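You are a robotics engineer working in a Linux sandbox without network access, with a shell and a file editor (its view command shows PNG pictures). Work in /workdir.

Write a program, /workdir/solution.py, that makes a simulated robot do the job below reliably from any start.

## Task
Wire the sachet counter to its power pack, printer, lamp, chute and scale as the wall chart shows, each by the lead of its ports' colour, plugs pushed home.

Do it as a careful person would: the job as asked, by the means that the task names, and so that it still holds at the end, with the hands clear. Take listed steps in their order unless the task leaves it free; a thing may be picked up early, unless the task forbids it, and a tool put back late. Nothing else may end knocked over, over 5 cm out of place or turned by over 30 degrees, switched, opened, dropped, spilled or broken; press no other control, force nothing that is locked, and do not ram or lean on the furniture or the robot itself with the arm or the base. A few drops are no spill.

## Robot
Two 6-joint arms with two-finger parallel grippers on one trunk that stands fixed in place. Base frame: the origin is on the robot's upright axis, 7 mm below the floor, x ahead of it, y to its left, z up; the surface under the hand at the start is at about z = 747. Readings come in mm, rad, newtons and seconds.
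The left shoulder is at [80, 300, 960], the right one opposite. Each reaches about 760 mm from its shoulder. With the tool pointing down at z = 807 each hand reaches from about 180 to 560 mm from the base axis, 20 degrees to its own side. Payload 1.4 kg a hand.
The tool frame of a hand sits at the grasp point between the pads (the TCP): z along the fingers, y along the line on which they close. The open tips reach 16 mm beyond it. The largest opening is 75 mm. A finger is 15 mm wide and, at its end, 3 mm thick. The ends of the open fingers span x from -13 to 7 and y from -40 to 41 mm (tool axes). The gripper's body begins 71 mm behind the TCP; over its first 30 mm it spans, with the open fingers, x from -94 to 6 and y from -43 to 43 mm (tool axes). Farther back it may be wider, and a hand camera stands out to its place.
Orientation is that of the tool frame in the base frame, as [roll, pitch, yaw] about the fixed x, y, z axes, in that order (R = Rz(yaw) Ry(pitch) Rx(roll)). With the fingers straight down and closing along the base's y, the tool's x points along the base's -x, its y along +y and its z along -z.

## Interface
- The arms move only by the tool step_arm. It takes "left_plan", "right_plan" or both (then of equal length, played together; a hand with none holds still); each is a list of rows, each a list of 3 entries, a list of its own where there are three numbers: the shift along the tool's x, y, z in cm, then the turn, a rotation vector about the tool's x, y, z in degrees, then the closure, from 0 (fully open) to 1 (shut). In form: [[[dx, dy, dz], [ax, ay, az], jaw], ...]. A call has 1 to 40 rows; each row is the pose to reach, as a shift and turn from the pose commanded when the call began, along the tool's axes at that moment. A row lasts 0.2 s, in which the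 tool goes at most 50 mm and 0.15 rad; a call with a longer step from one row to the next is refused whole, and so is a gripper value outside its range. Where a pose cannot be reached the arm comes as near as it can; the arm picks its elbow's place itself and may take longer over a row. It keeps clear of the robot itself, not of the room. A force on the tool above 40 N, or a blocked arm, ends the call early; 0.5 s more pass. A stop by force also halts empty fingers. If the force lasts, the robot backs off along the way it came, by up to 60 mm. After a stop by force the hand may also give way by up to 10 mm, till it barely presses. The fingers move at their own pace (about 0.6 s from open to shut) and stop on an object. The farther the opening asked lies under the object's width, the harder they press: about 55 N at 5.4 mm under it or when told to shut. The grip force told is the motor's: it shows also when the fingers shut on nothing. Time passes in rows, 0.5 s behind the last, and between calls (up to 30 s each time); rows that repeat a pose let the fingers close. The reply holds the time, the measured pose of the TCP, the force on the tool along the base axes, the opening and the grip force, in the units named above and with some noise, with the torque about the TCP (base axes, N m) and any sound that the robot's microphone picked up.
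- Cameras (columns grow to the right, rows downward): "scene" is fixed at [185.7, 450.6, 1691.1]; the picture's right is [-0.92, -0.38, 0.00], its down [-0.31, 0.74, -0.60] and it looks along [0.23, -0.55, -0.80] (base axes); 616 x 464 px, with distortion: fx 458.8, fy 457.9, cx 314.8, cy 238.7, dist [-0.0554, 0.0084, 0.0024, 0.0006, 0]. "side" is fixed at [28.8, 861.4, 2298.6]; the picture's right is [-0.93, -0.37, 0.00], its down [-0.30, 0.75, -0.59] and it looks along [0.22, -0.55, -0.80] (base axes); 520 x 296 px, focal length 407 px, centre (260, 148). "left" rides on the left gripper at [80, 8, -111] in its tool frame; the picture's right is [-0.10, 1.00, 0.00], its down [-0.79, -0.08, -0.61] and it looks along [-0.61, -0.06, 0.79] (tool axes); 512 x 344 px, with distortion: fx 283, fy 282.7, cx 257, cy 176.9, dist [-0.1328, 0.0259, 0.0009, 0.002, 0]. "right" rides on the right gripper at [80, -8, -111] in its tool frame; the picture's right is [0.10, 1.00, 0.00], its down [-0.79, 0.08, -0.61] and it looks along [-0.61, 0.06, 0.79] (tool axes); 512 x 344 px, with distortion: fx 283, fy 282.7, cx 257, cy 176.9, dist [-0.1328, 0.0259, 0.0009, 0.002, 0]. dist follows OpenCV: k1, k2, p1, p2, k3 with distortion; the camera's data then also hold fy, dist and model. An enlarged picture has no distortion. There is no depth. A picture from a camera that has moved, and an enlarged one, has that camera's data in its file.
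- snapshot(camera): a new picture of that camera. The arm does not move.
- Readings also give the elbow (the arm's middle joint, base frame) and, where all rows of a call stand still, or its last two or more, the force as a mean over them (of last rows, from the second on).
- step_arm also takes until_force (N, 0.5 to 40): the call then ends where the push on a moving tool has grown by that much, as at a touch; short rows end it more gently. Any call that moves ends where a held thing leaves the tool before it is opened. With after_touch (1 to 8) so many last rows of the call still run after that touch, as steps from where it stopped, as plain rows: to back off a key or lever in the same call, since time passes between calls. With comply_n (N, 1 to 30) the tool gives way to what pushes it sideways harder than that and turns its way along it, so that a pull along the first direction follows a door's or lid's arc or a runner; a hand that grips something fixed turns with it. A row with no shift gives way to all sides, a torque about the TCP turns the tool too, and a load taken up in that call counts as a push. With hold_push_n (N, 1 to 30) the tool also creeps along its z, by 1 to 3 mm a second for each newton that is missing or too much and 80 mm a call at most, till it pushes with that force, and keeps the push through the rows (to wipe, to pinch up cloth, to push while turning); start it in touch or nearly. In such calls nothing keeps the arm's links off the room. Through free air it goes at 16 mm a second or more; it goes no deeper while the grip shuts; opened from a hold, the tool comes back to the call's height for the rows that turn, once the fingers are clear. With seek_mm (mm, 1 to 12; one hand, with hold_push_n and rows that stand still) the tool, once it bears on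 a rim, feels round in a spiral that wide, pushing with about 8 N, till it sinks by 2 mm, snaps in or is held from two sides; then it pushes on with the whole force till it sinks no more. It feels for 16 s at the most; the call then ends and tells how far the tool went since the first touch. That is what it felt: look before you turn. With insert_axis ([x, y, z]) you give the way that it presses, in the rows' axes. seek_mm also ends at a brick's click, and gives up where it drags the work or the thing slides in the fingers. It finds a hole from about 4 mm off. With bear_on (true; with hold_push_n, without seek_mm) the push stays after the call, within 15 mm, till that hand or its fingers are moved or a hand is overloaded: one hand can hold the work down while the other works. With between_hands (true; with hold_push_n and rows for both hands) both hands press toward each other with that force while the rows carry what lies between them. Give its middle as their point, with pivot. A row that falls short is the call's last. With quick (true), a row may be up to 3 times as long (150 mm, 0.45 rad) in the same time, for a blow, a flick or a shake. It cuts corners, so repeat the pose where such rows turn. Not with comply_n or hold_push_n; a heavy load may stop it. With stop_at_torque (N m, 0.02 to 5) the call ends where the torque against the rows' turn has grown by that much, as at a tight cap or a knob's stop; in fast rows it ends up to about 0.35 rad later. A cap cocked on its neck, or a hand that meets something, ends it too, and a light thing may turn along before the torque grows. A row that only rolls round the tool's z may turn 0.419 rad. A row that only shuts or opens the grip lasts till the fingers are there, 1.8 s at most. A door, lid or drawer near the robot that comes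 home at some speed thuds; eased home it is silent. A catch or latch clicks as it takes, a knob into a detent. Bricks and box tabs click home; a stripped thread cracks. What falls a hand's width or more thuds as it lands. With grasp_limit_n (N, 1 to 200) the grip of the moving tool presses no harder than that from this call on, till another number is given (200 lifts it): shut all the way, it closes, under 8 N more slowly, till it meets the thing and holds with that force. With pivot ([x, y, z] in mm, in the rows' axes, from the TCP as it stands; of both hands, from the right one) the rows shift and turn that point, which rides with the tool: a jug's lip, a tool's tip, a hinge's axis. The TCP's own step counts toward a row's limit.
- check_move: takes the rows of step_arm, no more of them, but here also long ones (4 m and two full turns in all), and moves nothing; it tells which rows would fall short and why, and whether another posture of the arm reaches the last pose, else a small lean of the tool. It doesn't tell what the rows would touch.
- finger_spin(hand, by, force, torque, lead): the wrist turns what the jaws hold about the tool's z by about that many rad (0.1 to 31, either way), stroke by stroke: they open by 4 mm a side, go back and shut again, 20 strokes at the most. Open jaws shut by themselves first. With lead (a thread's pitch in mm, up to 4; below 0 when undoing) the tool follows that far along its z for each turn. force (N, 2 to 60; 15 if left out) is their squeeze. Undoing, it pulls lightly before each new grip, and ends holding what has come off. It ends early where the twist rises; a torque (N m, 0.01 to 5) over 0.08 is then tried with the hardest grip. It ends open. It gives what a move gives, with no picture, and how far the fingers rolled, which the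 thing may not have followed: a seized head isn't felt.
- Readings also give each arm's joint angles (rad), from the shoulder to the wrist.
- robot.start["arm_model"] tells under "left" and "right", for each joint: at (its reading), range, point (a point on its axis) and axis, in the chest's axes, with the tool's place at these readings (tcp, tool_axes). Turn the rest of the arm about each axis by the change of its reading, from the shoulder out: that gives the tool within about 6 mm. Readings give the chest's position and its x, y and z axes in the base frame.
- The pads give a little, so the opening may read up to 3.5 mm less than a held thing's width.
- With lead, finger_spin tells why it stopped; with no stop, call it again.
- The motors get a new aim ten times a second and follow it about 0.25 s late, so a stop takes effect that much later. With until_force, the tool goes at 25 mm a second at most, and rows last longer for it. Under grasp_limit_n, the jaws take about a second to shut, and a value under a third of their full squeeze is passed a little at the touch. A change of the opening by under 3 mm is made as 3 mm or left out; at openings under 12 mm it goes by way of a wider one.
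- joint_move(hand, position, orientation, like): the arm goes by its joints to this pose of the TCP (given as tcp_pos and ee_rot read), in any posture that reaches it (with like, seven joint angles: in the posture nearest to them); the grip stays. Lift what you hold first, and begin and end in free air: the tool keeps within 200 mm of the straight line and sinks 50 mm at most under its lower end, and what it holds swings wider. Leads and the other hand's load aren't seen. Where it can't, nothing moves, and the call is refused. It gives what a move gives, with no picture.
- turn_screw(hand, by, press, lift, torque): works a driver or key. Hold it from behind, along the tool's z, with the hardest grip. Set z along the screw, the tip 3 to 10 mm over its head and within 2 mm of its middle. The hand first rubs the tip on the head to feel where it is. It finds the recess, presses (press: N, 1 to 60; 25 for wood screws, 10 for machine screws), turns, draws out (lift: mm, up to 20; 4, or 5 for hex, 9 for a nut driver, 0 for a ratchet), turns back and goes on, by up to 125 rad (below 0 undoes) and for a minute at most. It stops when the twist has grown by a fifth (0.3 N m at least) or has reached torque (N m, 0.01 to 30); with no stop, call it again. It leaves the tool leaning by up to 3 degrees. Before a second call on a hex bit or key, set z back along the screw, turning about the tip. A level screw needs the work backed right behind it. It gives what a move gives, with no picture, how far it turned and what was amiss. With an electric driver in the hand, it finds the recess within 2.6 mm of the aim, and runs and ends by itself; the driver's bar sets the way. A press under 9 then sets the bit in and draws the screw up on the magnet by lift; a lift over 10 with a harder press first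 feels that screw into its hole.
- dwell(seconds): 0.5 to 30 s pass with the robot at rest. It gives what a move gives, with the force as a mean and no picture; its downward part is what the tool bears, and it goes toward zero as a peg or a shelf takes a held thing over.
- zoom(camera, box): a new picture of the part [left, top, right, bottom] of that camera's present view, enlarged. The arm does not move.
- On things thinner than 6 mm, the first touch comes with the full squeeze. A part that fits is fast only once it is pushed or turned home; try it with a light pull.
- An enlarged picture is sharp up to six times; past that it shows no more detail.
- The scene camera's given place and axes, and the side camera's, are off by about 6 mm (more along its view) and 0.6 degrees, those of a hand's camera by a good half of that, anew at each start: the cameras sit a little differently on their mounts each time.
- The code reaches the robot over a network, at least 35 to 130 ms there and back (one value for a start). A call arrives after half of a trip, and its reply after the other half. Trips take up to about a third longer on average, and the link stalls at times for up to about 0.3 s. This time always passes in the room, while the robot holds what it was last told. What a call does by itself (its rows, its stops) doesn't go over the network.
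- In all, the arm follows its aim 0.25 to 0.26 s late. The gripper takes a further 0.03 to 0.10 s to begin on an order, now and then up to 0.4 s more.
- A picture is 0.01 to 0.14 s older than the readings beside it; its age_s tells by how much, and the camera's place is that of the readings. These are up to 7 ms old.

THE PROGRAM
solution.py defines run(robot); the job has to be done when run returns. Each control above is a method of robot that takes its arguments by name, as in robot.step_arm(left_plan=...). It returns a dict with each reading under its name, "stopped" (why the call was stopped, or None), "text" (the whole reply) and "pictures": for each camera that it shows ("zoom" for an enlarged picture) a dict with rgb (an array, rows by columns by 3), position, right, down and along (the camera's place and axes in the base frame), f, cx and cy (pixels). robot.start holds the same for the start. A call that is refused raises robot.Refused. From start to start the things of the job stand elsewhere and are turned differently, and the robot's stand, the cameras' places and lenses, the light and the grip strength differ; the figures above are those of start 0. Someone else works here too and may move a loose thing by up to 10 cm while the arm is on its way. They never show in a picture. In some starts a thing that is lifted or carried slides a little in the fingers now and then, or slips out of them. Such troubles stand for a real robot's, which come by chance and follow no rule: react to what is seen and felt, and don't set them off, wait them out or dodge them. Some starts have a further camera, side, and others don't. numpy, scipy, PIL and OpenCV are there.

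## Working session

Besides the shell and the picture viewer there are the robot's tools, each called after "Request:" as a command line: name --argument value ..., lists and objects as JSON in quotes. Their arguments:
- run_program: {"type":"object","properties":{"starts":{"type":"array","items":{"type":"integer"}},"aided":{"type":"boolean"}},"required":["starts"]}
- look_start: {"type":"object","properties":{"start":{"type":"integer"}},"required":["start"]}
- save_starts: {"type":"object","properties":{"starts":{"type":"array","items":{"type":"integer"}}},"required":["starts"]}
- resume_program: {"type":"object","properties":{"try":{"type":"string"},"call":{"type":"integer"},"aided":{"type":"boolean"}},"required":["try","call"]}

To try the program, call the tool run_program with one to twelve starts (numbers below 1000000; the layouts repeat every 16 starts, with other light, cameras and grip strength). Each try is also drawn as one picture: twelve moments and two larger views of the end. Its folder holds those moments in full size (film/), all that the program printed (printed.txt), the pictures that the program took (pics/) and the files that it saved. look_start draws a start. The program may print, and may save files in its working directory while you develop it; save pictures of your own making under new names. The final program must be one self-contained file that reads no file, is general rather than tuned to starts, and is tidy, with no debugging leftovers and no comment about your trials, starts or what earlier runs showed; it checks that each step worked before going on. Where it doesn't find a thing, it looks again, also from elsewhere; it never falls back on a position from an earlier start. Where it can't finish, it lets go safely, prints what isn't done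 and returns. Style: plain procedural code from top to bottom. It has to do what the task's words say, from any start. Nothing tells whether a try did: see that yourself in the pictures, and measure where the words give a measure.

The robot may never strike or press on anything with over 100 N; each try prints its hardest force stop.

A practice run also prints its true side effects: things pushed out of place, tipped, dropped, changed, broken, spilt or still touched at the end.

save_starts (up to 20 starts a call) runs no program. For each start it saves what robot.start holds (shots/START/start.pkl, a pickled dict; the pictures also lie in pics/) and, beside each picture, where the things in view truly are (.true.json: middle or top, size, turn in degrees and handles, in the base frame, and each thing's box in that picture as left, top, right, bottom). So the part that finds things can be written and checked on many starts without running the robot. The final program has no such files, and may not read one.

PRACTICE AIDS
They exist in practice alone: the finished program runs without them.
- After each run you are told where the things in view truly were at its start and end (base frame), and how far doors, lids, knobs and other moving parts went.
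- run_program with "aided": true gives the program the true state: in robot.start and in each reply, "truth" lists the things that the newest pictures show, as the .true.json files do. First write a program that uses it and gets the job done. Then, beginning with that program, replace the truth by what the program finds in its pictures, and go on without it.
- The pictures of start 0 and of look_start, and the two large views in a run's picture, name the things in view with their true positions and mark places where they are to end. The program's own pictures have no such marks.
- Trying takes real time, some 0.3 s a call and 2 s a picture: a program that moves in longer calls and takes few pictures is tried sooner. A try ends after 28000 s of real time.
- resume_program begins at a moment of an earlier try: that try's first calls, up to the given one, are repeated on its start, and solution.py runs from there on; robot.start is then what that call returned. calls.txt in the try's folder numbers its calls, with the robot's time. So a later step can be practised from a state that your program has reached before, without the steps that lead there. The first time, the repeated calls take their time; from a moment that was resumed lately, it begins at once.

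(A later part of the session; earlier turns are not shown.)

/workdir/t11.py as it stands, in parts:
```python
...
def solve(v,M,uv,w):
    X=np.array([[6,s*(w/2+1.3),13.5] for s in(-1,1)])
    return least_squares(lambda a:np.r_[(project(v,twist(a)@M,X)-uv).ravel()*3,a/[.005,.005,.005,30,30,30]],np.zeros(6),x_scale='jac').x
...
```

```bash
cd /workdir && cat > src/a_base.py <<'E'
"""Wires the sachet counter to its five devices, each by the lead of its ports' colour.

Lengths are in mm. Most poses are given in the bench frame: its origin is the counter's middle
port, x points into the devices, y to the left and z up. The joint readings are some degrees
off, so both arms are first calibrated against the port plates, and every grasp and every
insertion is then guided by the hand's own camera.
"""
import itertools

import cv2
import numpy as np
from scipy.optimize import least_squares
from scipy.spatial.transform import Rotation
from scipy.special import ndtr

# The robot.
SIDE = {"left": 1.0, "right": -1.0}
UPPER_ARM, FOREARM, WRIST_LINK, FOREARM_BEND = 264.0, 252.24, 74.0, 0.24017
WRIST = np.array([-44.0, 0.0, -166.3])
JOINT_MIN = np.array([-2.583, -1.535, 0.45, -1.535, 0.035, -2.059])
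JOINT_MAX = np.array([3.019, 2.059, 3.054, 1.535, 3.106, 2.059])
FRICTION = np.array([0.0045, 0.013, 0.011, 0.012, 0.009, 0.008])  # lag of each joint, rad
OPEN = 75.0
FINGER_TIP = (6.0, 1.85, 15.6)  # x, y beyond the pad, z
FINGER = [(16, -5, 3), (-3, -26, 8), (-30, -58, 20), (-50, -94, 28), (-65, -94, 28)]  # z, x, thickness
WIDE = (40, 0, 472, 290)

# The devices.
COLOURS = ["black", "white", "yellow", "red", "blue"]  # the chart's order, left to right on the counter
PORT_PITCH = 50.0
PLATE = 14.35  # half the side of a port's plate
HOLE = {"black": (3.7, 3.7, 3.7), "white": (7.0, 3.15, 0.3), "yellow": (2.6, 2.6, 2.6),
        "red": (2.6, 2.6, 2.6), "blue": (6.8, 5.0, 0.3)}  # half width, half height, corner radius
HUE = {"yellow": 47, "red": 2, "blue": 222}
TABLE = -37.0

# The plugs, in a frame at the middle of the body with x towards the pin.
BODY, BOOT, RADIUS = 14.0, 10.0, 6.5
PIN = {"black": 10.0, "white": 9.0, "yellow": 14.0, "red": 14.0, "blue": 13.0}
WIDTH = {"black": 13.0, "white": 17.0, "yellow": 13.0, "red": 13.0, "blue": 17.0}

# The calibration vector: the bench's yaw and place, each port's y and, for each hand, six
# joint offsets, the turn of its camera and the play of its first joint.
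PORT_Y = 4
HAND_AT = {"left": 14, "right": 24}
PRIOR = np.r_[0.5, [200.0] * 3, [0.01] * 5, [4.0] * 5, ([0.04] * 6 + [0.004] * 3 + [0.002]) * 2]

S = {}  # what is known about this run


class Trouble(Exception):
    """A step did not work."""


# ---------------------------------------------------------------- geometry

def turn(axis, angle):
    c, s = np.cos(angle), np.sin(angle)
    return np.array({"x": [[1, 0, 0], [0, c, -s], [0, s, c]],
                     "y": [[c, 0, s], [0, 1, 0], [-s, 0, c]],
                     "z": [[c, -s, 0], [s, c, 0], [0, 0, 1]]}[axis])


def pose(rotation, place):
    T = np.eye(4)
    T[:3, :3], T[:3, 3] = rotation, place
    return T


def inv(T):
    return pose(T[:3, :3].T, -T[:3, :3].T @ T[:3, 3])


def apply(T, points):
    return np.asarray(points) @ T[:3, :3].T + T[:3, 3]


def nudge(T, step):
    """T turned about its own origin by step[:3] and shifted by step[3:]."""
    return pose(cv2.Rodrigues(np.array(step[:3], float))[0] @ T[:3, :3], T[:3, 3] + step[3:])


def gap(T, start):
    """The nudge that takes start to T."""
    return np.r_[Rotation.from_matrix(T[:3, :3] @ start[:3, :3].T).as_rotvec(), T[:3, 3] - start[:3, 3]]


def shifted(T, x=0.0, y=0.0, z=0.0):
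    return pose(T[:3, :3], T[:3, 3] + [x, y, z])


def tool(heading, pitch, place):
    """A tool pose; pitch is the forward lean of the fingers from straight down. Degrees."""
    return pose(turn("z", np.radians(heading)) @ turn("y", np.pi - np.radians(pitch)), place)


def wrap(degrees):
    return (degrees + 180) % 360 - 180


def box_distance(y, z, half_y, half_z, radius):
    u, v = np.abs(y) - half_y + radius, np.abs(z) - half_z + radius
    return np.hypot(np.maximum(u, 0), np.maximum(v, 0)) + np.minimum(np.maximum(u, v), 0) - radius


# ---------------------------------------------------------------- the arms

def forward(hand, q):
    s = SIDE[hand]
    swing = turn("z", -s * q[0])
    angles = np.array([q[1], q[1] + q[2] - FOREARM_BEND, q[1] + q[2] + q[3]])
    links = np.array([UPPER_ARM, FOREARM, WRIST_LINK])
    wrist = swing @ [20 + links @ np.sin(angles), 0, links @ np.cos(angles)]
    R = swing @ turn("y", angles[2]) @ turn("x", -s * (q[4] - np.pi / 2)) @ turn("z", -s * q[5])
    return pose(R, wrist + [60, 300 * s, 960] - R @ WRIST)


def inverse(hand, T):
    """The joint angles for a base-frame pose; beyond the reach, the elbow comes out straight."""
    s = SIDE[hand]
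    wrist = apply(T, WRIST) - [60, 300 * s, 960]
    swing = np.arctan2(wrist[1], wrist[0])
    R = turn("z", -swing) @ T[:3, :3]
    lean = np.arctan2(R[0, 2], R[2, 2]) % (2 * np.pi)
    x = np.hypot(wrist[0], wrist[1]) - 20 - WRIST_LINK * np.sin(lean)
    z = wrist[2] - WRIST_LINK * np.cos(lean)
    bend = np.arccos(np.clip((x * x + z * z - UPPER_ARM ** 2 - FOREARM ** 2) / (2 * UPPER_ARM * FOREARM), -1, 1))
    upper = np.arctan2(x, z) - np.arctan2(FOREARM * np.sin(bend), UPPER_ARM + FOREARM * np.cos(bend))
    return np.array([-s * swing, upper, bend + FOREARM_BEND, lean - upper - bend - FOREARM_BEND,
                     np.pi / 2 + s * np.arcsin(R[1, 2]), -s * np.arctan2(R[1, 0], R[1, 1])])


def joint_room(q):
    return min((q - JOINT_MIN).min(), (JOINT_MAX - q).min())


def read_pose(hand):
    reply = S["reply"]
    return pose(Rotation.from_euler("xyz", reply[hand + "_ee_rot"]).as_matrix(), reply[hand + "_tcp_pos"])


def read_joints(hand):
    return inverse(hand, read_pose(hand))


def bench_in_base(cal):
    return pose(turn("z", cal[0]), cal[1:4])


def true_pose(hand, q, cal=None, slack=0.0):
    """Where the tool is in the bench frame when the joints read q."""
    cal = S["cal"] if cal is None else cal
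    own = cal[HAND_AT[hand]:]
    q = q + own[:6]
    q[0] -= own[9] * slack
    return inv(bench_in_base(cal)) @ forward(hand, q)


def joints_for(hand, T):
    """The readings at which the tool is at the bench-frame pose T."""
    return inverse(hand, bench_in_base(S["cal"]) @ T) - S["cal"][HAND_AT[hand]:][:6]


def here(hand):
    return true_pose(hand, read_joints(hand), slack=S["slack"][hand])


def camera_mount(hand, cal=None):
    """The camera in the tool frame."""
    own = (S["cal"] if cal is None else cal)[HAND_AT[hand]:]
    R, tip = cv2.Rodrigues(own[6:9].copy())[0], np.array([FINGER_TIP[0], 0, FINGER_TIP[2]])
    return pose(R, tip - R @ tip) @ S["mount"][hand]


def take_reply(reply):
    before = {hand: read_joints(hand)[0] for hand in SIDE}
    S["reply"] = reply
    for hand in SIDE:
        moved = read_joints(hand)[0] - before[hand]
        S["slack"][hand] = np.clip(S["slack"][hand] + moved / 0.003, -1, 1)
    dev_reply(reply)  # DEV


def play(hand, path, **options):
    """Sends the arm through a list of joint aims; tells whether it went through them all."""
    for first in range(0, len(path), 20):
        part, start = path[first:first + 20], inv(forward(hand, S["aim"][hand]))
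        steps = [gap(start @ forward(hand, q), np.eye(4)) for q in part]
        rows = [[list(x[3:] / 10), list(np.degrees(x[:3])), 1 - S["opening"][hand] / OPEN] for x in steps]
        take_reply(S["robot"].step_arm(**{hand + "_plan": rows}, **options))
        S["aim"][hand] = part[-1]
        if S["reply"]["stopped"] or "out of reach" in S["reply"]["text"]:
            S["aim"][hand] = read_joints(hand)
            return False
    return True


def between(hand, q0, q1, mm=25.0, rad=0.11):
    """Rows from q0 to q1, straight in the joints."""
    count = 1
    while True:
        path = [q0 + (q1 - q0) * k / count for k in range(count + 1)]
        poses = [forward(hand, q) for q in path]
        steps = np.array([gap(b, a) for a, b in zip(poses, poses[1:])])
        excess = max(np.linalg.norm(steps[:, 3:], axis=1).max() / mm, np.linalg.norm(steps[:, :3], axis=1).max() / rad)
        if excess <= 1:
            return path[1:]
        count = int(count * excess) + 1


def straight(hand, start, goal, mm=25.0, rad=0.11):
    """Rows along a straight line between two bench-frame poses."""
    step = gap(goal, start)
    count = int(max(np.linalg.norm(step[3:]) / mm, np.linalg.norm(step[:3]) / rad)) + 1
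    return [joints_for(hand, nudge(start, step * k / count)) for k in range(1, count + 1)]


def glide(hand, goal, mm=25.0):
    path = straight(hand, true_pose(hand, S["aim"][hand]), goal, mm)
    if min(joint_room(q) for q in path) < 0 or not play(hand, path):
        raise Trouble("the %s arm did not get through" % hand)


def settle(hand, goal, within=0.8, tries=5):
    """Brings the fingertips to a nearby pose, making up for the friction in the joints."""
    wanted = joints_for(hand, goal)
    for _ in range(tries):
        q = read_joints(hand)
        miss = apply(goal, [0, 0, 14]) - apply(here(hand), [0, 0, 14])
        if np.linalg.norm(miss) < within:
            break
        error, lag = wanted - joints_for(hand, here(hand)), S["aim"][hand] - q
        lead = np.sign(error) * np.clip(lag * np.sign(error), 0.8 * FRICTION, 2.5 * FRICTION)
        aim = np.where(np.abs(error) > 0.1 * FRICTION, q + error + lead, S["aim"][hand])
        if not play(hand, between(hand, S["aim"][hand], aim, 15.0)):
            raise Trouble("the %s arm was stopped" % hand)


def set_fingers(hand, opening):
    S["opening"][hand] = opening
    play(hand, [S["aim"][hand]] * 2)
    return S["reply"][hand + "_width"]


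E
cat > src/b_cal.py <<'E'
# ---------------------------------------------------------------- pictures

def project(view, camera, points):
    local = (np.asarray(points) - camera[:3, 3]) @ camera[:3, :3]
    return view["centre"] + view["f"] * local[..., :2] / np.maximum(local[..., 2:], 1.0)


def sample(image, pixels):
    pixels = np.clip(pixels, -1e4, 1e4).astype(np.float32)
    if pixels.ndim == 2:
        return cv2.remap(image, pixels[None], None, cv2.INTER_LINEAR)[0]
    return cv2.remap(image, pixels, None, cv2.INTER_LINEAR)


def disc(radius):
    return cv2.getStructuringElement(cv2.MORPH_ELLIPSE, (2 * int(radius) + 1,) * 2)


def cover(view, camera, solids, margin):
    """A mask of the pixels that lie within margin of any of these convex solids."""
    mask = np.zeros(view["image"].shape[:2], np.uint8)
    for points in solids:
        depth = (np.asarray(points) - camera[:3, 3]) @ camera[:3, 2]
        if depth.min() > 10:
            hull = cv2.convexHull(np.round(project(view, camera, points)).astype(np.int32))
            cv2.fillConvexPoly(mask, hull, 1)
            cv2.polylines(mask, [hull], True, 1, 1 + int(2 * margin * view["f"] / depth.mean()))
    return mask


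def finger_solids(opening):
    solids = [[[x, s * (opening / 2 + y), z] for z, front, thick in pair for x in (front, 6.5) for y in (0, thick)]
              for s in (-1, 1) for pair in zip(FINGER, FINGER[1:])]
    return solids + [list(itertools.product((-94, 6.5), (-45, 45), (-64, -100)))]


def look(hand, box=WIDE):
    """A picture from the hand's camera, with the camera's place in the bench frame."""
    picture = S["robot"].zoom(camera=hand, box=[int(edge) for edge in box])["pictures"]["zoom"]
    dev_picture(hand, picture)  # DEV
    return make_view(hand, picture)


def given_camera(picture):
    u, _, vt = np.linalg.svd(np.array([picture["right"], picture["down"], picture["along"]]).T)
    return pose(u @ vt, picture["position"])


def make_view(hand, picture):
    view = {"hand": hand, "image": picture["rgb"].astype(np.float32), "f": picture["f"],
            "centre": np.array([picture["cx"], picture["cy"]]), "slack": S["slack"][hand],
            "q": inverse(hand, given_camera(picture) @ inv(S["given mount"][hand]))}
    view["camera"] = view_camera(view, S["cal"])
    fingers = cover(view, camera_mount(hand), finger_solids(S["reply"][hand + "_width"]), 1.2)
    view["free"] = (1 - fingers).astype(np.float32)
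    return view


def view_camera(view, cal):
    return true_pose(view["hand"], view["q"], cal, view["slack"]) @ camera_mount(view["hand"], cal)


def look_at(hand, point, reach):
    """An enlarged picture that shows at least reach mm around a bench-frame point."""
    lens = S["lens"][hand]
    local = apply(inv(here(hand) @ camera_mount(hand)), point)
    ray = local[:2] / max(local[2], 1.0)
    middle = np.array([lens["cx"], lens["cy"]]) + lens["f"] * ray * (1 + lens["dist"][0] * min(ray @ ray, 1.0))
    size = np.array(lens["rgb"].shape[1::-1])
    half = size * min(0.5, lens["f"] * reach / max(local[2], 1.0) / size[1])
    middle = np.clip(middle, half, size - half)
    return look(hand, np.r_[middle - half, middle + half])


def colourness(image, colour):
    """A measure that is higher on things of this colour than around them."""
    r, g, b = np.moveaxis(image + 8, -1, 0)
    mean = (r + g + b) / 3
    if colour == "white":
        return np.log(np.minimum(np.minimum(r, g), b))
    if colour == "black":
        return -np.log(np.maximum(np.maximum(r, g), b))
    return {"red": r - g, "blue": b - (r + 2 * g) / 3, "yellow": np.minimum(r, g) - b}[colour] / mean


# ---------------------------------------------------------------- calibration

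def find_finger_tips(view, brightness, mount, opening):
    y, z = np.meshgrid(np.arange(-20, 20, 0.125), np.arange(-32, 28, 0.125))
    ky, kz = np.meshgrid(np.arange(-40, 41) * 0.125, np.arange(-40, 41) * 0.125)
    inside = ((np.abs(ky) < 0.5) & (kz < -0.9)).astype(np.uint8)
    outside = ((np.abs(np.hypot(ky, kz + 1) - 3.2) < 0.3) & (kz > -1.5)).astype(np.uint8)
    tips = []
    for s in (-1, 1):
        grid = np.dstack([0 * y + FINGER_TIP[0], s * (opening / 2 + FINGER_TIP[1] + y), FINGER_TIP[2] + z])
        pixels = project(view, mount, grid)
        patch = cv2.GaussianBlur(sample(brightness, pixels), (0, 0), 1.2)
        light, dark = cv2.erode(patch, outside, borderValue=0), cv2.dilate(patch, inside, borderValue=255)
        at = np.unravel_index(np.argmax(light - dark), patch.shape)
        if light[at] < 1.3 * dark[at]:
            return None
        tip = (np.abs(y - y[at]) < 2.5) & (np.abs(z - z[at]) < 2.2) & (patch < (light[at] + dark[at]) / 2)
        end = np.nonzero(tip.sum(1) >= 5)[0].max()
        tips.append(pixels[end, round(np.nonzero(tip[end - 5:end])[1].mean())])
    return np.array(tips)


def calibrate_mount(hand):
    """Finds how the camera sits on the hand from where it sees the open fingertips."""
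    given, pictures = S["given mount"][hand], []
    S["opening"][hand] = OPEN
    for y, pitch in ((300, 5), (220, 0), (260, 50), (330, 60), (180, 10)):
        goal = inverse(hand, tool(0, pitch, [280 + pitch, y * SIDE[hand], 950 + pitch]))
        play(hand, between(hand, S["aim"][hand], goal) + [goal])
        view = look(hand, (130, 62, 382, 232))
        pictures.append(view["image"].max(2) / np.percentile(view["image"], 80) * 120)
        opening = S["reply"][hand + "_width"]
        tips = find_finger_tips(view, np.max(pictures, 0), given, opening) if len(pictures) > 1 else None
        if tips is not None:
            points = [[FINGER_TIP[0], s * (opening / 2 + FINGER_TIP[1]), FINGER_TIP[2]] for s in (-1, 1)]
            fit = least_squares(lambda x: np.r_[3 * (project(view, nudge(given, x), points) - tips).ravel(),
                                                x / [0.004, 0.004, 0.004, 4, 4, 4]], np.zeros(6), x_scale="jac")
            dev_print("mount", hand, fit.x, fit.cost)  # DEV
            if fit.cost < 15:
                S["mount"][hand] = nudge(given, fit.x)
                return
    raise Trouble("the %s camera does not show its fingertips" % hand)


def port_place(port, cal=None):
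    """Ports 0 to 4 are the counter's, 5 to 9 those of the devices, both in the order of COLOURS."""
    return np.array([0.0, (S["cal"] if cal is None else cal)[PORT_Y + port], 0.0])


def match_plate(view, camera, place, colour, blur):
    """Compares the picture with a port's plate. Gives the normal equations for the camera's nudge."""
    sight = place - camera[:3, 3]
    depth = sight @ camera[:3, 2]
    if depth < 30 or sight[0] < 0.4 * np.linalg.norm(sight):
        return None
    pixel = depth / view["f"]
    step = max(0.3, 0.6 * pixel, 0.4 * blur)
    count = int((PLATE + 2.2 + blur) / step)
    y, z = np.meshgrid(np.arange(-count, count + 1) * step, np.arange(-count, count + 1) * step)
    points = place + np.dstack([0 * y, y, z])
    pixels = project(view, camera, points)
    seen = sample(view["free"], pixels) > 0.99
    if seen.mean() < 0.2:
        return None
    patch = sample(view["image"], pixels)
    if blur:
        share = cv2.GaussianBlur(seen.astype(np.float32), (0, 0), blur / step)
        patch = cv2.GaussianBlur(patch * seen[..., None], (0, 0), blur / step) / np.maximum(share, 1e-3)[..., None]
    soft = np.sqrt(blur ** 2 + (0.9 * pixel) ** 2 + 0.2 ** 2)
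    rim, hole = box_distance(y, z, PLATE, PLATE, 1.6) / soft, box_distance(y, z, *HOLE[colour]) / soft
    thin = min(1, 0.3 / soft)
    shapes = np.dstack([ndtr(-rim), thin * np.exp(-rim ** 2 / 2), ndtr(-hole), thin * np.exp(-hole ** 2 / 2)])
    along_z, along_y = (part[seen] for part in np.gradient(shapes, step, axis=(0, 1)))
    basis = np.dstack([shapes, 1 + 0 * y, y / 100, z / 100])[seen]
    patch, rays, weight = patch[seen], points[seen] - camera[:3, 3], np.ones(seen.sum())
    for _ in range(3):
        ridge = np.diag([1, 1, 1, 1, 0, 1, 1]) * 2e-4 * len(basis)
        solver = np.linalg.inv(basis.T @ (basis * weight[:, None]) + ridge) @ (basis.T * weight)
        paints = solver @ patch
        rest = patch - basis @ paints
        error = np.linalg.norm(rest, axis=1)
        scale = max(3 * np.median(error), 0.15 * np.linalg.norm(paints[:4], axis=1).max(), 1.0)
        weight = 1 / (1 + (error / scale) ** 2) ** 2
    H, b = np.zeros((6, 6)), np.zeros(6)
    for channel in range(3):
        gy, gz = along_y @ paints[:4, channel], along_z @ paints[:4, channel]
        slope = np.c_[-(gy * rays[:, 1] + gz * rays[:, 2]) / rays[:, 0], gy, gz]
        J = np.c_[np.cross(rays, slope), slope]
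        J -= basis @ (solver @ J)
        H += J.T @ (J * weight[:, None])
        b += J.T @ (weight * rest[:, channel])
    signal = (basis[:, :4] @ paints[:4]).var(0).sum()
    noise = (weight * error ** 2).sum() / weight.sum()
    trust = step ** 2 / ((noise + 4) * 12 * soft ** 2)
    trust /= 1 + trust * (H[4, 4] + H[5, 5]) / 2 * (0.08 + 0.1 * pixel) ** 2
    return {"H": H * trust, "b": b * trust, "quality": signal / (signal + np.mean(error ** 2)),
            "seen": seen.mean(), "paint": paints[0] + paints[4]}


def find_counter(view):
    """The camera's rough place in the bench frame, from the counter's three coloured plates."""
    hsv = cv2.cvtColor(cv2.GaussianBlur(view["image"], (0, 0), 0.8) / 255, cv2.COLOR_RGB2HSV)
    blobs = []
    for hue in HUE.values():
        mask = (np.abs(wrap(hsv[..., 0] - hue)) < 22) & (hsv[..., 1] > 0.42) & (view["free"] > 0)
        outlines = cv2.findContours(mask.astype(np.uint8), cv2.RETR_EXTERNAL, cv2.CHAIN_APPROX_NONE)[0]
        solid = [cv2.moments(o) for o in outlines if cv2.contourArea(o) > max(50, 0.85 * cv2.contourArea(cv2.convexHull(o)))]
        blobs.append([(m["m10"] / m["m00"], m["m01"] / m["m00"], np.sqrt(m["m00"])) for m in solid])
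    best, best_camera = 3.0, None
    for trio in map(np.array, itertools.product(*blobs)):
        pixels, spacing = trio[:, :2], np.linalg.norm(trio[0, :2] - trio[2, :2]) / 2
        if np.linalg.norm(pixels[1] - pixels.mean(0)) > 0.1 * spacing or not 1.3 < spacing / trio[1, 2] < 2.5:
            continue
        ray = np.r_[(pixels[0] - view["centre"]), view["f"]] * PORT_PITCH / spacing
        guess = pose(view["camera"][:3, :3], -view["camera"][:3, :3] @ ray)
        places, spread = [port_place(port) for port in (2, 3, 4)], np.array([0.1, 0.05, 0.2, 100, 100, 100])
        fit = least_squares(lambda x: np.r_[3 * (project(view, nudge(guess, x), places) - pixels).ravel(), x / spread],
                            np.zeros(6), x_scale="jac")
        camera = nudge(guess, fit.x)
        for blur in (3, 2, 2, 1, 1, 0):
            plates = [match_plate(view, camera, port_place(port), COLOURS[port], blur) for port in range(blur > 1, 5)]
            plates = [plate for plate in plates if plate]
            H = np.diag(spread ** -2) + sum(plate["H"] for plate in plates)
            camera = nudge(camera, np.linalg.solve(H, sum(plate["b"] for plate in plates) - gap(camera, guess) / spread ** 2))
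        quality = sum(plate["quality"] for plate in plates)
        if quality > best:
            best, best_camera = quality, camera
    return best_camera


def camera_slopes(view, cal):
    """How the view's camera moves with each entry of the calibration."""
    camera, slopes = view_camera(view, cal), np.zeros((6, len(cal)))
    for entry in [*range(4), *range(HAND_AT[view["hand"]], HAND_AT[view["hand"]] + 10)]:
        slopes[:, entry] = gap(view_camera(view, cal + 1e-5 * np.eye(len(cal))[entry]), camera) / 1e-5
    return slopes


def learn_camera(view, camera):
    """Takes a roughly known place of the camera into the calibration."""
    cal, noise = S["cal"], np.diag([0.01, 0.01, 0.01, 3.0, 3.0, 3.0]) ** 2
    for _ in range(4):
        J = camera_slopes(view, cal)
        gain = S["doubt"] @ J.T @ np.linalg.inv(J @ S["doubt"] @ J.T + noise)
        cal = S["cal"] + gain @ (gap(camera, view_camera(view, cal)) + J @ (cal - S["cal"]))
    S["cal"], S["doubt"] = cal, S["doubt"] - gain @ J @ S["doubt"]
    view["camera"] = camera


def aim_at_plates(view, ports, reach=22):
    """Turns the view's camera so that the coloured plates fall roughly where they are seen."""
    y, z = np.meshgrid(np.arange(-reach - 19.0, reach + 20), np.arange(-reach - 19.0, reach + 20))
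    total, used = np.zeros(y.shape), []
    for port in ports:
        pixels = project(view, view["camera"], port_place(port) + np.dstack([0 * y, y, z]))
        if COLOURS[port % 5] in HUE and sample(view["free"], pixels).mean() > 0.7:
            patch = np.clip(colourness(sample(view["image"], pixels), COLOURS[port % 5]), 0.2, 0.7)
            total += cv2.blur(patch, (27, 27)) - cv2.blur(patch, (39, 39))
            used.append(port_place(port))
    if used:
        row, column = np.unravel_index(np.argmax(total[19:-19, 19:-19]), (2 * reach + 1,) * 2)
        wanted = np.mean(used, 0) - view["camera"][:3, 3]
        seen = wanted + [0, column - reach, row - reach]
        view["camera"] = nudge(view["camera"], np.r_[np.cross(seen, wanted) / (wanted @ wanted), 0, 0, 0])


def learn_plates(view):
    """Fits the view to the plates found so far and takes the result into the calibration."""
    size = len(PRIOR)
    prior = np.diag(np.r_[np.zeros(size), np.array([0.002, 0.004, 0.002, 0.5, 0.5, 0.7]) ** -2])
    prior[:size, :size] = np.linalg.inv(S["doubt"])
    J = np.c_[camera_slopes(view, S["cal"]), np.eye(6)]
    expected, camera, change = view_camera(view, S["cal"]), view["camera"], np.zeros(size + 6)
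    for blur in (4, 3, 2, 1, 0, 0):
        H, b, good = prior.copy(), np.zeros(size + 6), 0
        for port in S["found"]:
            plate = match_plate(view, camera, port_place(port, S["cal"] + change[:size]), COLOURS[port % 5], blur)
            if plate and plate["seen"] > 0.5 and plate["quality"] > (0.3 if blur else 0.65) and (port % 5 or blur < 3):
                A, now = J.copy(), gap(camera, expected)
                A[4, PORT_Y + port] -= 1
                now[4] -= change[PORT_Y + port]
                H += A.T @ plate["H"] @ A
                b += A.T @ (plate["b"] + plate["H"] @ now)
                good += 1
        change = np.linalg.solve(H, b)
        camera = nudge(expected, J @ change)
    dev_print("learn", view["hand"], good, round(change @ prior @ change, 1), J @ change * [57, 57, 57, 1, 1, 1])  # DEV
    if good < 2 or change @ prior @ change > 60:
        return False
    S["cal"], S["doubt"] = S["cal"] + change[:size], np.linalg.inv(H)[:size, :size]
    view["camera"] = camera
    return True


def find_device_ports(view):
    """Looks along the row, on both sides of the counter, for the plates that are still missing."""
    ys = np.arange(-520.0, 521.0)
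    y, z = np.meshgrid(ys, np.arange(-18.0, 19.0))
    pixels = project(view, view["camera"], np.dstack([0 * y, y, z]))
    strip, free = sample(view["image"], pixels), sample(view["free"], pixels)
    usable = (cv2.blur(free, (37, 37))[18] > 0.97) & (np.abs(ys) > 2.7 * PORT_PITCH)
    usable &= np.abs(ys - view["camera"][1, 3]) < -0.9 * view["camera"][0, 3]
    for port in sorted(set(range(5, 10)) - set(S["found"])):
        colour = COLOURS[port - 5]
        measure = colourness(strip, colour)
        score = np.where(usable, (cv2.blur(measure, (27, 27)) - cv2.blur(measure, (37, 37)))[18], -1)
        if colour == "white":
            score = np.where(usable, (cv2.blur(measure, (23, 15)) - cv2.blur(measure, (13, 5)))[18], -1)
        for _ in range(3):
            if score.max() <= 0:
                break
            place = np.array([0, ys[np.argmax(score)], 0])
            score[np.abs(ys - place[1]) < 15] = -1
            for blur in (2, 1, 1, 0, 0):
                plate = match_plate(view, view["camera"], place, colour, blur)
                if not plate:
                    break
                place[1:] -= np.linalg.solve(plate["H"][4:, 4:] + 0.1 * np.eye(2), plate["b"][4:])
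            if plate and plate["quality"] > 0.75 and abs(place[2]) < 3 and name_colour(plate["paint"]) == colour:
                S["cal"][PORT_Y + port] = place[1]
                S["found"].append(port)
                dev_print("port", colour, place, plate["quality"])  # DEV
                break


def name_colour(rgb):
    hue, saturation, value = cv2.cvtColor(np.float32(np.clip(rgb, 1, 255) / 255)[None, None], cv2.COLOR_RGB2HSV)[0, 0]
    if saturation > 0.45 and value > 0.15:
        return min(HUE, key=lambda colour: abs(wrap(hue - HUE[colour])))
    return "white" if value > 0.35 else "black"


def calibrate_arm(hand):
    """Finds the counter, then looks at the row of ports from many sides."""
    s = SIDE[hand]
    S["opening"][hand] = 10.0
    for y, heading, pitch in ((90, 0, 45), (60, -25, 45), (160, 15, 45), (0, 0, 38), (120, -10, 52)):
        goal = inverse(hand, tool(heading * s, pitch, [330, y * s, 930]))
        play(hand, between(hand, S["aim"][hand], goal) + [goal])
        view = look(hand)
        camera = find_counter(view)
        if camera is not None:
            learn_camera(view, camera)
            if learn_plates(view):
                break
    else:
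        raise Trouble("the %s camera does not find the counter" % hand)
    find_device_ports(view)
    tour = [(-130, -60, 90, 0, 40), (-75, -70, 50, 0, 52), (-130, -90, 75, 40, 40), (-130, 30, 75, 35, 30),
            (-75, 70, 50, 0, 52), (-130, 150, 75, -40, 45), (-130, 200, 80, 0, 45), (-75, 240, 50, 0, 52),
            (-130, 200, 75, 35, 45), (-140, 310, 90, -30, 30), (-130, 290, 80, 0, 45)]
    for x, y, z, heading, pitch in tour:
        goal = tool(heading * s, pitch, [x, y * s, z])
        if room_at(hand, goal, 10.0) < 8:
            continue
        travel(hand, goal)
        view = look(hand)
        aim_at_plates(view, S["found"])
        if learn_plates(view):
            find_device_ports(view)


E
cat > src/c_plan.py <<'E'
# ---------------------------------------------------------------- moving about

def hand_points(hand, opening):
    """Balls (x, y, z, radius) in the tool frame that outline the hand, its camera and its wrist."""
    balls = [[x, s * (opening / 2 + thick), z, 0] for z, front, thick in FINGER for x in (front, 6.5) for s in (-1, 1)]
    balls += [[x, y, z, 0] for x in (-94, 6.5) for y in (-44, 44) for z in (-70, -100)]
    return np.array(balls + [[87, 8 * SIDE[hand], -120, 18], [*WRIST, 36]])


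def clearance(hand, q, opening):
    """The least distance of the hand from the devices, the wall and the robot's own trunk."""
    balls = hand_points(hand, opening)
    T = forward(hand, q + S["cal"][HAND_AT[hand]:][:6])
    link = turn("z", -SIDE[hand] * q[0]) @ turn("y", q[1] + q[2] + q[3])
    motors = apply(T, WRIST) + np.array([[-62, 0, 0], [0, 0, -WRIST_LINK]]) @ link.T
    points, radius = np.r_[apply(T, balls[:, :3]), motors], np.r_[balls[:, 3], 36, 42]
    trunk = np.maximum(points[:, 0] - TRUNK_FRONT, np.abs(points[:, 2] - TRUNK_MIDDLE) - TRUNK_HALF)
    x, y, z = apply(inv(bench_in_base(S["cal"])), points).T
    ports = [port_place(port)[1] for port in S["found"]]
    devices = np.maximum(-x, z - 220)
    room = min((devices - radius).min(), (trunk - radius).min())
    if len(ports) == 10:
        weights = np.max([-40 - x, max(ports) + 42 - y, z - TABLE - 70], axis=0)
        room = min(room, (weights - radius).min(), (y - min(ports) + 175 - radius).min())
    return room


def room_at(hand, T, opening):
    """The clearance at a pose, in mm; the room left to the joints' ends counts at 200 mm a radian."""
    q = joints_for(hand, T)
    room = 200 * joint_room(q)
    return room if room < 0 else min(room, clearance(hand, q, opening))


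def lowest(hand, T):
    balls = hand_points(hand, 20.0)
    return (apply(T, balls[:, :3])[:, 2] - balls[:, 3]).min()


def find_way(hand, q0, q1, opening, floor):
    """Rows from q0 to q1 that keep the hand clear and above floor, or None."""
    start, goal = true_pose(hand, q0), true_pose(hand, q1)
    need = min(15, clearance(hand, q0, opening) - 1, clearance(hand, q1, opening) - 1)
    floor = min(floor, lowest(hand, start) - 3, lowest(hand, goal) - 3)
    swept = between(hand, q0, q1, 22.0, 0.1)
    shares = np.arange(1, len(swept) + 1) / len(swept)
    for bow in ([0, 0, 0], None, [0, 0, 35], [-35, 0, 0], [-35, 0, 35], [35, 0, 0], [-70, 0, 35], [0, 0, 80], [70, 0, 0]):
        path = swept
        if bow is not None:
            places = [start[:3, 3] * (1 - t) + goal[:3, 3] * t + np.sin(np.pi * t) * np.array(bow) for t in shares]
            path = [joints_for(hand, pose(true_pose(hand, q)[:3, :3], place)) for q, place in zip(swept, places)]
        if all(joint_room(q) > 0.01 and clearance(hand, q, opening) > need and lowest(hand, true_pose(hand, q)) > floor
               for q in path):
            return [q for a, b in zip([q0] + path, path) for q in between(hand, a, b, 35.0, 0.14)]
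    return None


def travel(hand, goal, floor=20.0):
    path = find_way(hand, S["aim"][hand], joints_for(hand, goal), max(S["opening"][hand], 17.0), floor)
    if path is None:
        raise Trouble("no clear way for the %s arm" % hand)
    if not play(hand, path + path[-1:]):
        raise Trouble("the %s arm was stopped on its way" % hand)


def park_joints(hand):
    return inverse(hand, tool(0, 25, [270, 345 * SIDE[hand], 1060]))


def park(hand):
    if np.abs(S["aim"][hand] - park_joints(hand)).max() > 0.05:
        travel(hand, true_pose(hand, park_joints(hand)))


def get_ready(robot):
    """Draws both arms back from the work and calibrates them."""
    S.clear()
    S.update(robot=robot, reply=robot.start, found=list(range(5)), doubt=np.diag(PRIOR ** 2), cal=np.zeros(len(PRIOR)),
             slack=dict.fromkeys(SIDE, 0.0), opening=dict.fromkeys(SIDE, OPEN))
    S["cal"][PORT_Y:PORT_Y + 5] = PORT_PITCH * np.arange(2, -3, -1)
    S["lens"] = {hand: robot.start["pictures"][hand] for hand in SIDE}
    S["given mount"] = {hand: inv(read_pose(hand)) @ given_camera(S["lens"][hand]) for hand in SIDE}
    S["mount"] = dict(S["given mount"])
    S["aim"] = {hand: read_joints(hand) for hand in SIDE}
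    for hand in SIDE:
        start = read_pose(hand)
        back = inverse(hand, shifted(start, x=min(0, 290 - start[0, 3]), z=np.clip(980 - start[2, 3], -10, 80)))
        play(hand, between(hand, S["aim"][hand], back) + between(hand, back, park_joints(hand)))
        parked = forward(hand, park_joints(hand))
        take_reply(robot.joint_move(hand=hand, position=list(parked[:3, 3]),
                                    orientation=list(Rotation.from_matrix(parked[:3, :3]).as_euler("xyz"))))
        S["aim"][hand] = park_joints(hand)
    for hand in SIDE:
        calibrate_mount(hand)
        calibrate_arm(hand)
        park(hand)
    dev_print("cal", S["cal"][:14], np.degrees(S["cal"][14:24]), np.degrees(S["cal"][24:]))  # DEV


E
sed -i 's/^WIDE = /TRUNK_FRONT, TRUNK_MIDDLE, TRUNK_HALF = 115.0, 868.0, 30.0  # the shelf that carries the arms\nWIDE = /' src/a_base.py
cat > src/dev.py <<'E'
import pickle, time, os
np.set_printoptions(precision=2, suppress=True, linewidth=200, legacy="1.25")
DEV = {"n": 0, "log": None}
def dev_print(*a):
    if DEV["log"] is None: DEV["log"] = open("log.txt", "a")
    print("[%s|%d]" % (S["reply"].get("t"), DEV["n"]), *[round(float(x), 2) if isinstance(x, (float, np.floating)) else x for x in a], file=DEV["log"], flush=True)
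def dev_state():
    return {k: v for k, v in S.items() if k not in ("robot", "lens", "map")}
def dev_reply(r):
    DEV["n"] += 1
    extra = [l for l in r["text"].split("\n") if not l.startswith(("left_", "right_", "t:", "chest", "left joints", "right joints", "stops so far", "hardest"))]
    if extra: dev_print("   >>", extra)
    with open("replies.pkl", "ab") as f: pickle.dump((DEV["n"], dict(S["aim"]), {k: v for k, v in r.items() if k not in ("pictures", "text")}), f)
def dev_picture(hand, picture):
    DEV["n"] += 1
    st = dev_state(); st["reply"] = {k: v for k, v in S["reply"].items() if k not in ("pictures", "text")}
    with open("shots.pkl", "ab") as f: pickle.dump((DEV["n"], hand, {k: v for k, v in picture.items() if k != "rgb"}, st), f)
def dev_truth(colour, near=None):
    ts = [t for t in S["reply"].get("truth") or [] if t["name"] == colour + " plug"]
    out = []
    for t in ts:
        heading = t["yaw"] + 90 - np.degrees(S["cal"][0])
        p = apply(inv(bench_in_base(S["cal"])), t["centre"]) - (PIN[colour] - BOOT) / 2 * np.array([np.cos(np.radians(heading)), np.sin(np.radians(heading)), 0])
        out.append(np.r_[p, wrap(heading), t["tilt"]])
    if near is not None and out: return min(out, key=lambda o: np.linalg.norm(o[:2] - near[:2]))
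    return out
def dev_save(name, rgb):
    os.makedirs("dbg", exist_ok=True)
    cv2.imwrite("dbg/%04d_%s.jpg" % (DEV["n"], name), np.clip(rgb, 0, 255).astype(np.uint8)[:, :, ::-1], [cv2.IMWRITE_JPEG_QUALITY, 92])
E
cat > src/e4.py <<'E'
def run(robot):
    get_ready(robot)
    for hand in SIDE:
        s=SIDE[hand]; S["opening"][hand]=0.0
        for x,y,z,hd,pi in [(290,330,960,0,0),(390,330,960,0,0),(380,130,960,-15,0),(290,130,960,-15,0)]:
            g=inv(bench_in_base(S["cal"]))@tool(hd*s,pi,[x,y*s,z])
            g[0,3]=min(g[0,3],-165)
            dev_print('room',room_at(hand,g,0),joints_for(hand,g))
            if room_at(hand,g,0)>5:
                travel(hand,g); look(hand,(0,0,512,344)); dev_print([dev_truth(c) for c in COLOURS])
        park(hand)
    dev_print('self-collision probe')
    for hand in ['left']:
      for hd,pi,y,z in [(0,50,300,760),(0,50,150,790),(0,0,150,760),(-90,50,100,760),(-90,0,100,760),(0,20,300,830),(0,50,300,850),(70,0,300,760),(-140,0,100,760)]:
        A=tool(hd,pi,[380,y,z]); start=inv(forward(hand,S['aim'][hand]))
        Ts=[shifted(A,x=-10*k) for k in range(24)]
        rows=[[list(x[3:]/10),list(np.degrees(x[:3])),0.7] for x in [gap(start@T,np.eye(4)) for T in Ts]]
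        r=robot.check_move(left_plan=rows)
        dev_print(hd,pi,y,z,r['text'][:260])
        dev_print([int(clearance(hand,inverse(hand,T),20)) for T in Ts])
E
cat src/a_base.py src/b_cal.py src/c_plan.py src/dev.py src/e4.py > solution.py
```

```text
(no output)
```

Request:
run_program --starts '[0,5,10]' --aided true

```text
start 0: the program crashed; ended at 66 s after 52 calls; force stops 0; side effects: none; picture: runs/008_start0/film.png
truly, at the start (base frame, mm): black lead middle [291.0, 24.0, 750.0]; black plug middle [366.0, 216.0, 753.0], turned -2.0 degrees; black plug middle [212.0, -173.0, 753.0], turned 161.0 degrees; white lead middle [375.0, 27.0, 749.0]; white plug middle [389.0, 238.0, 753.0], turned 11.0 degrees; white plug middle [320.0, -181.0, 753.0], turned 169.0 degrees; yellow lead middle [230.0, -98.0, 750.0]; yellow plug middle [181.0, -308.0, 753.0], turned 180.0 degrees; red lead middle [397.0, -138.0, 749.0]; red plug middle [445.0, 74.0, 753.0], turned -13.0 degrees; red plug middle [375.0, -354.0, 753.0], turned -180.0 degrees; blue lead middle [286.0, -120.0, 749.0]; blue plug middle [343.0, 85.0, 753.0], turned -8.0 degrees; blue plug middle [281.0, -327.0, 753.0], turned -162.0 degrees; large check weight middle [531.0, 323.0, 779.0], turned -12.0 degrees; large check weight middle [541.0, 376.0, 779.0], turned -12.0 degrees
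truly, at the end (base frame, mm): black lead middle [291.0, 24.0, 750.0]; black plug middle [366.0, 216.0, 753.0], turned -2.0 degrees; black plug middle [212.0, -173.0, 753.0], turned 161.0 degrees; white lead middle [375.0, 27.0, 749.0]; white plug middle [389.0, 238.0, 753.0], turned 11.0 degrees; white plug middle [320.0, -181.0, 753.0], turned 169.0 degrees; yellow lead middle [230.0, -98.0, 750.0]; yellow plug middle [181.0, -308.0, 753.0], turned 180.0 degrees; red lead middle [397.0, -138.0, 749.0]; red plug middle [445.0, 74.0, 753.0], turned -13.0 degrees; red plug middle [375.0, -354.0, 753.0], turned -180.0 degrees; blue lead middle [286.0, -120.0, 749.0]; blue plug middle [343.0, 85.0, 753.0], turned -8.0 degrees; blue plug middle [281.0, -327.0, 753.0], turned -162.0 degrees; large check weight middle [531.0, 323.0, 779.0], turned -12.0 degrees; large check weight middle [541.0, 376.0, 779.0], turned -12.0 degrees
Traceback (most recent call last):
  File "solution.py", line 722, in run
    get_ready(robot)
    ~~~~~~~~~^^^^^^^
  File "solution.py", line 687, in get_ready
    calibrate_arm(hand)
    ~~~~~~~~~~~~~^^^^^^
  File "solution.py", line 586, in calibrate_arm
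    travel(hand, goal)
    ~~~~~~^^^^^^^^^^^^
  File "solution.py", line 655, in travel
    raise Trouble("the %s arm was stopped on its way" % hand)
<run_path>.Trouble: the right arm was stopped on its way

start 5: the program ran to its end; ended at 98 s after 85 calls; force stops 0; side effects: none; picture: runs/008_start5/film.png
truly, at the start (base frame, mm): black lead middle [270.0, 15.0, 746.0]; black plug middle [326.0, 224.0, 748.0], turned -14.0 degrees; black plug middle [231.0, -196.0, 748.0], turned 176.0 degrees; white lead middle [397.0, -49.0, 744.0]; white plug middle [421.0, 165.0, 748.0], turned -7.0 degrees; white plug middle [372.0, -263.0, 748.0], turned 173.0 degrees; yellow lead middle [268.0, -96.0, 745.0]; yellow plug middle [279.0, 121.0, 748.0], turned -3.0 degrees; yellow plug middle [228.0, -309.0, 748.0], turned 162.0 degrees; red lead middle [412.0, 37.0, 747.0]; red plug middle [504.0, 226.0, 748.0], turned -28.0 degrees; red plug middle [435.0, -155.0, 749.0], turned -141.0 degrees; blue lead middle [374.0, -92.0, 745.0]; blue plug middle [369.0, 118.0, 748.0], turned 29.0 degrees; blue plug middle [285.0, -267.0, 748.0], turned 107.0 degrees; large check weight middle [528.0, 357.0, 774.0], turned -6.0 degrees
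truly, at the end (base frame, mm): black lead middle [270.0, 15.0, 746.0]; black plug middle [326.0, 224.0, 748.0], turned -14.0 degrees; black plug middle [231.0, -196.0, 748.0], turned 176.0 degrees; white lead middle [397.0, -49.0, 744.0]; white plug middle [421.0, 165.0, 748.0], turned -7.0 degrees; white plug middle [372.0, -263.0, 748.0], turned 173.0 degrees; yellow lead middle [268.0, -96.0, 745.0]; yellow plug middle [279.0, 121.0, 748.0], turned -3.0 degrees; yellow plug middle [228.0, -309.0, 748.0], turned 162.0 degrees; red lead middle [412.0, 37.0, 747.0]; red plug middle [504.0, 226.0, 748.0], turned -28.0 degrees; red plug middle [435.0, -155.0, 749.0], turned -141.0 degrees; blue lead middle [374.0, -92.0, 745.0]; blue plug middle [369.0, 118.0, 748.0], turned 29.0 degrees; blue plug middle [285.0, -267.0, 748.0], turned 107.0 degrees; large check weight middle [528.0, 357.0, 774.0], turned -6.0 degrees

start 10: the program ran to its end; ended at 106 s after 87 calls; force stops 0; side effects: none; picture: runs/008_start10/film.png
truly, at the start (base frame, mm): black lead middle [276.0, 40.0, 736.0]; black plug middle [308.0, 248.0, 737.0], turned -15.0 degrees; black plug middle [330.0, -157.0, 738.0], turned -142.0 degrees; white lead middle [460.0, 3.0, 734.0]; white plug middle [481.0, 214.0, 737.0], turned 18.0 degrees; white plug middle [459.0, -211.0, 737.0], turned -171.0 degrees; yellow lead middle [269.0, 5.0, 733.0]; yellow plug middle [268.0, 220.0, 737.0], turned -12.0 degrees; yellow plug middle [267.0, -210.0, 737.0], turned 170.0 degrees; red lead middle [440.0, 142.0, 733.0]; red plug middle [413.0, 355.0, 737.0], turned 16.0 degrees; red plug middle [408.0, -70.0, 737.0], turned 161.0 degrees; blue lead middle [358.0,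 -20.0, 733.0]; blue plug middle [368.0, 197.0, 737.0], turned -3.0 degrees; blue plug middle [348.0, -237.0, 737.0], turned 177.0 degrees
truly, at the end (base frame, mm): black lead middle [276.0, 40.0, 736.0]; black plug middle [308.0, 248.0, 737.0], turned -15.0 degrees; black plug middle [330.0, -157.0, 738.0], turned -142.0 degrees; white lead middle [460.0, 3.0, 734.0]; white plug middle [481.0, 214.0, 737.0], turned 18.0 degrees; white plug middle [459.0, -211.0, 737.0], turned -171.0 degrees; yellow lead middle [269.0, 5.0, 733.0]; yellow plug middle [268.0, 220.0, 737.0], turned -12.0 degrees; yellow plug middle [267.0, -210.0, 737.0], turned 170.0 degrees; red lead middle [440.0, 142.0, 733.0]; red plug middle [413.0, 355.0, 737.0], turned 16.0 degrees; red plug middle [408.0, -70.0, 737.0], turned 161.0 degrees; blue lead middle [358.0, -20.0, 733.0]; blue plug middle [368.0, 197.0, 737.0], turned -3.0 degrees; blue plug middle [348.0, -237.0, 737.0], turned 177.0 degrees; large check weight middle [525.0, 467.0, 763.0], turned -3.0 degrees
```

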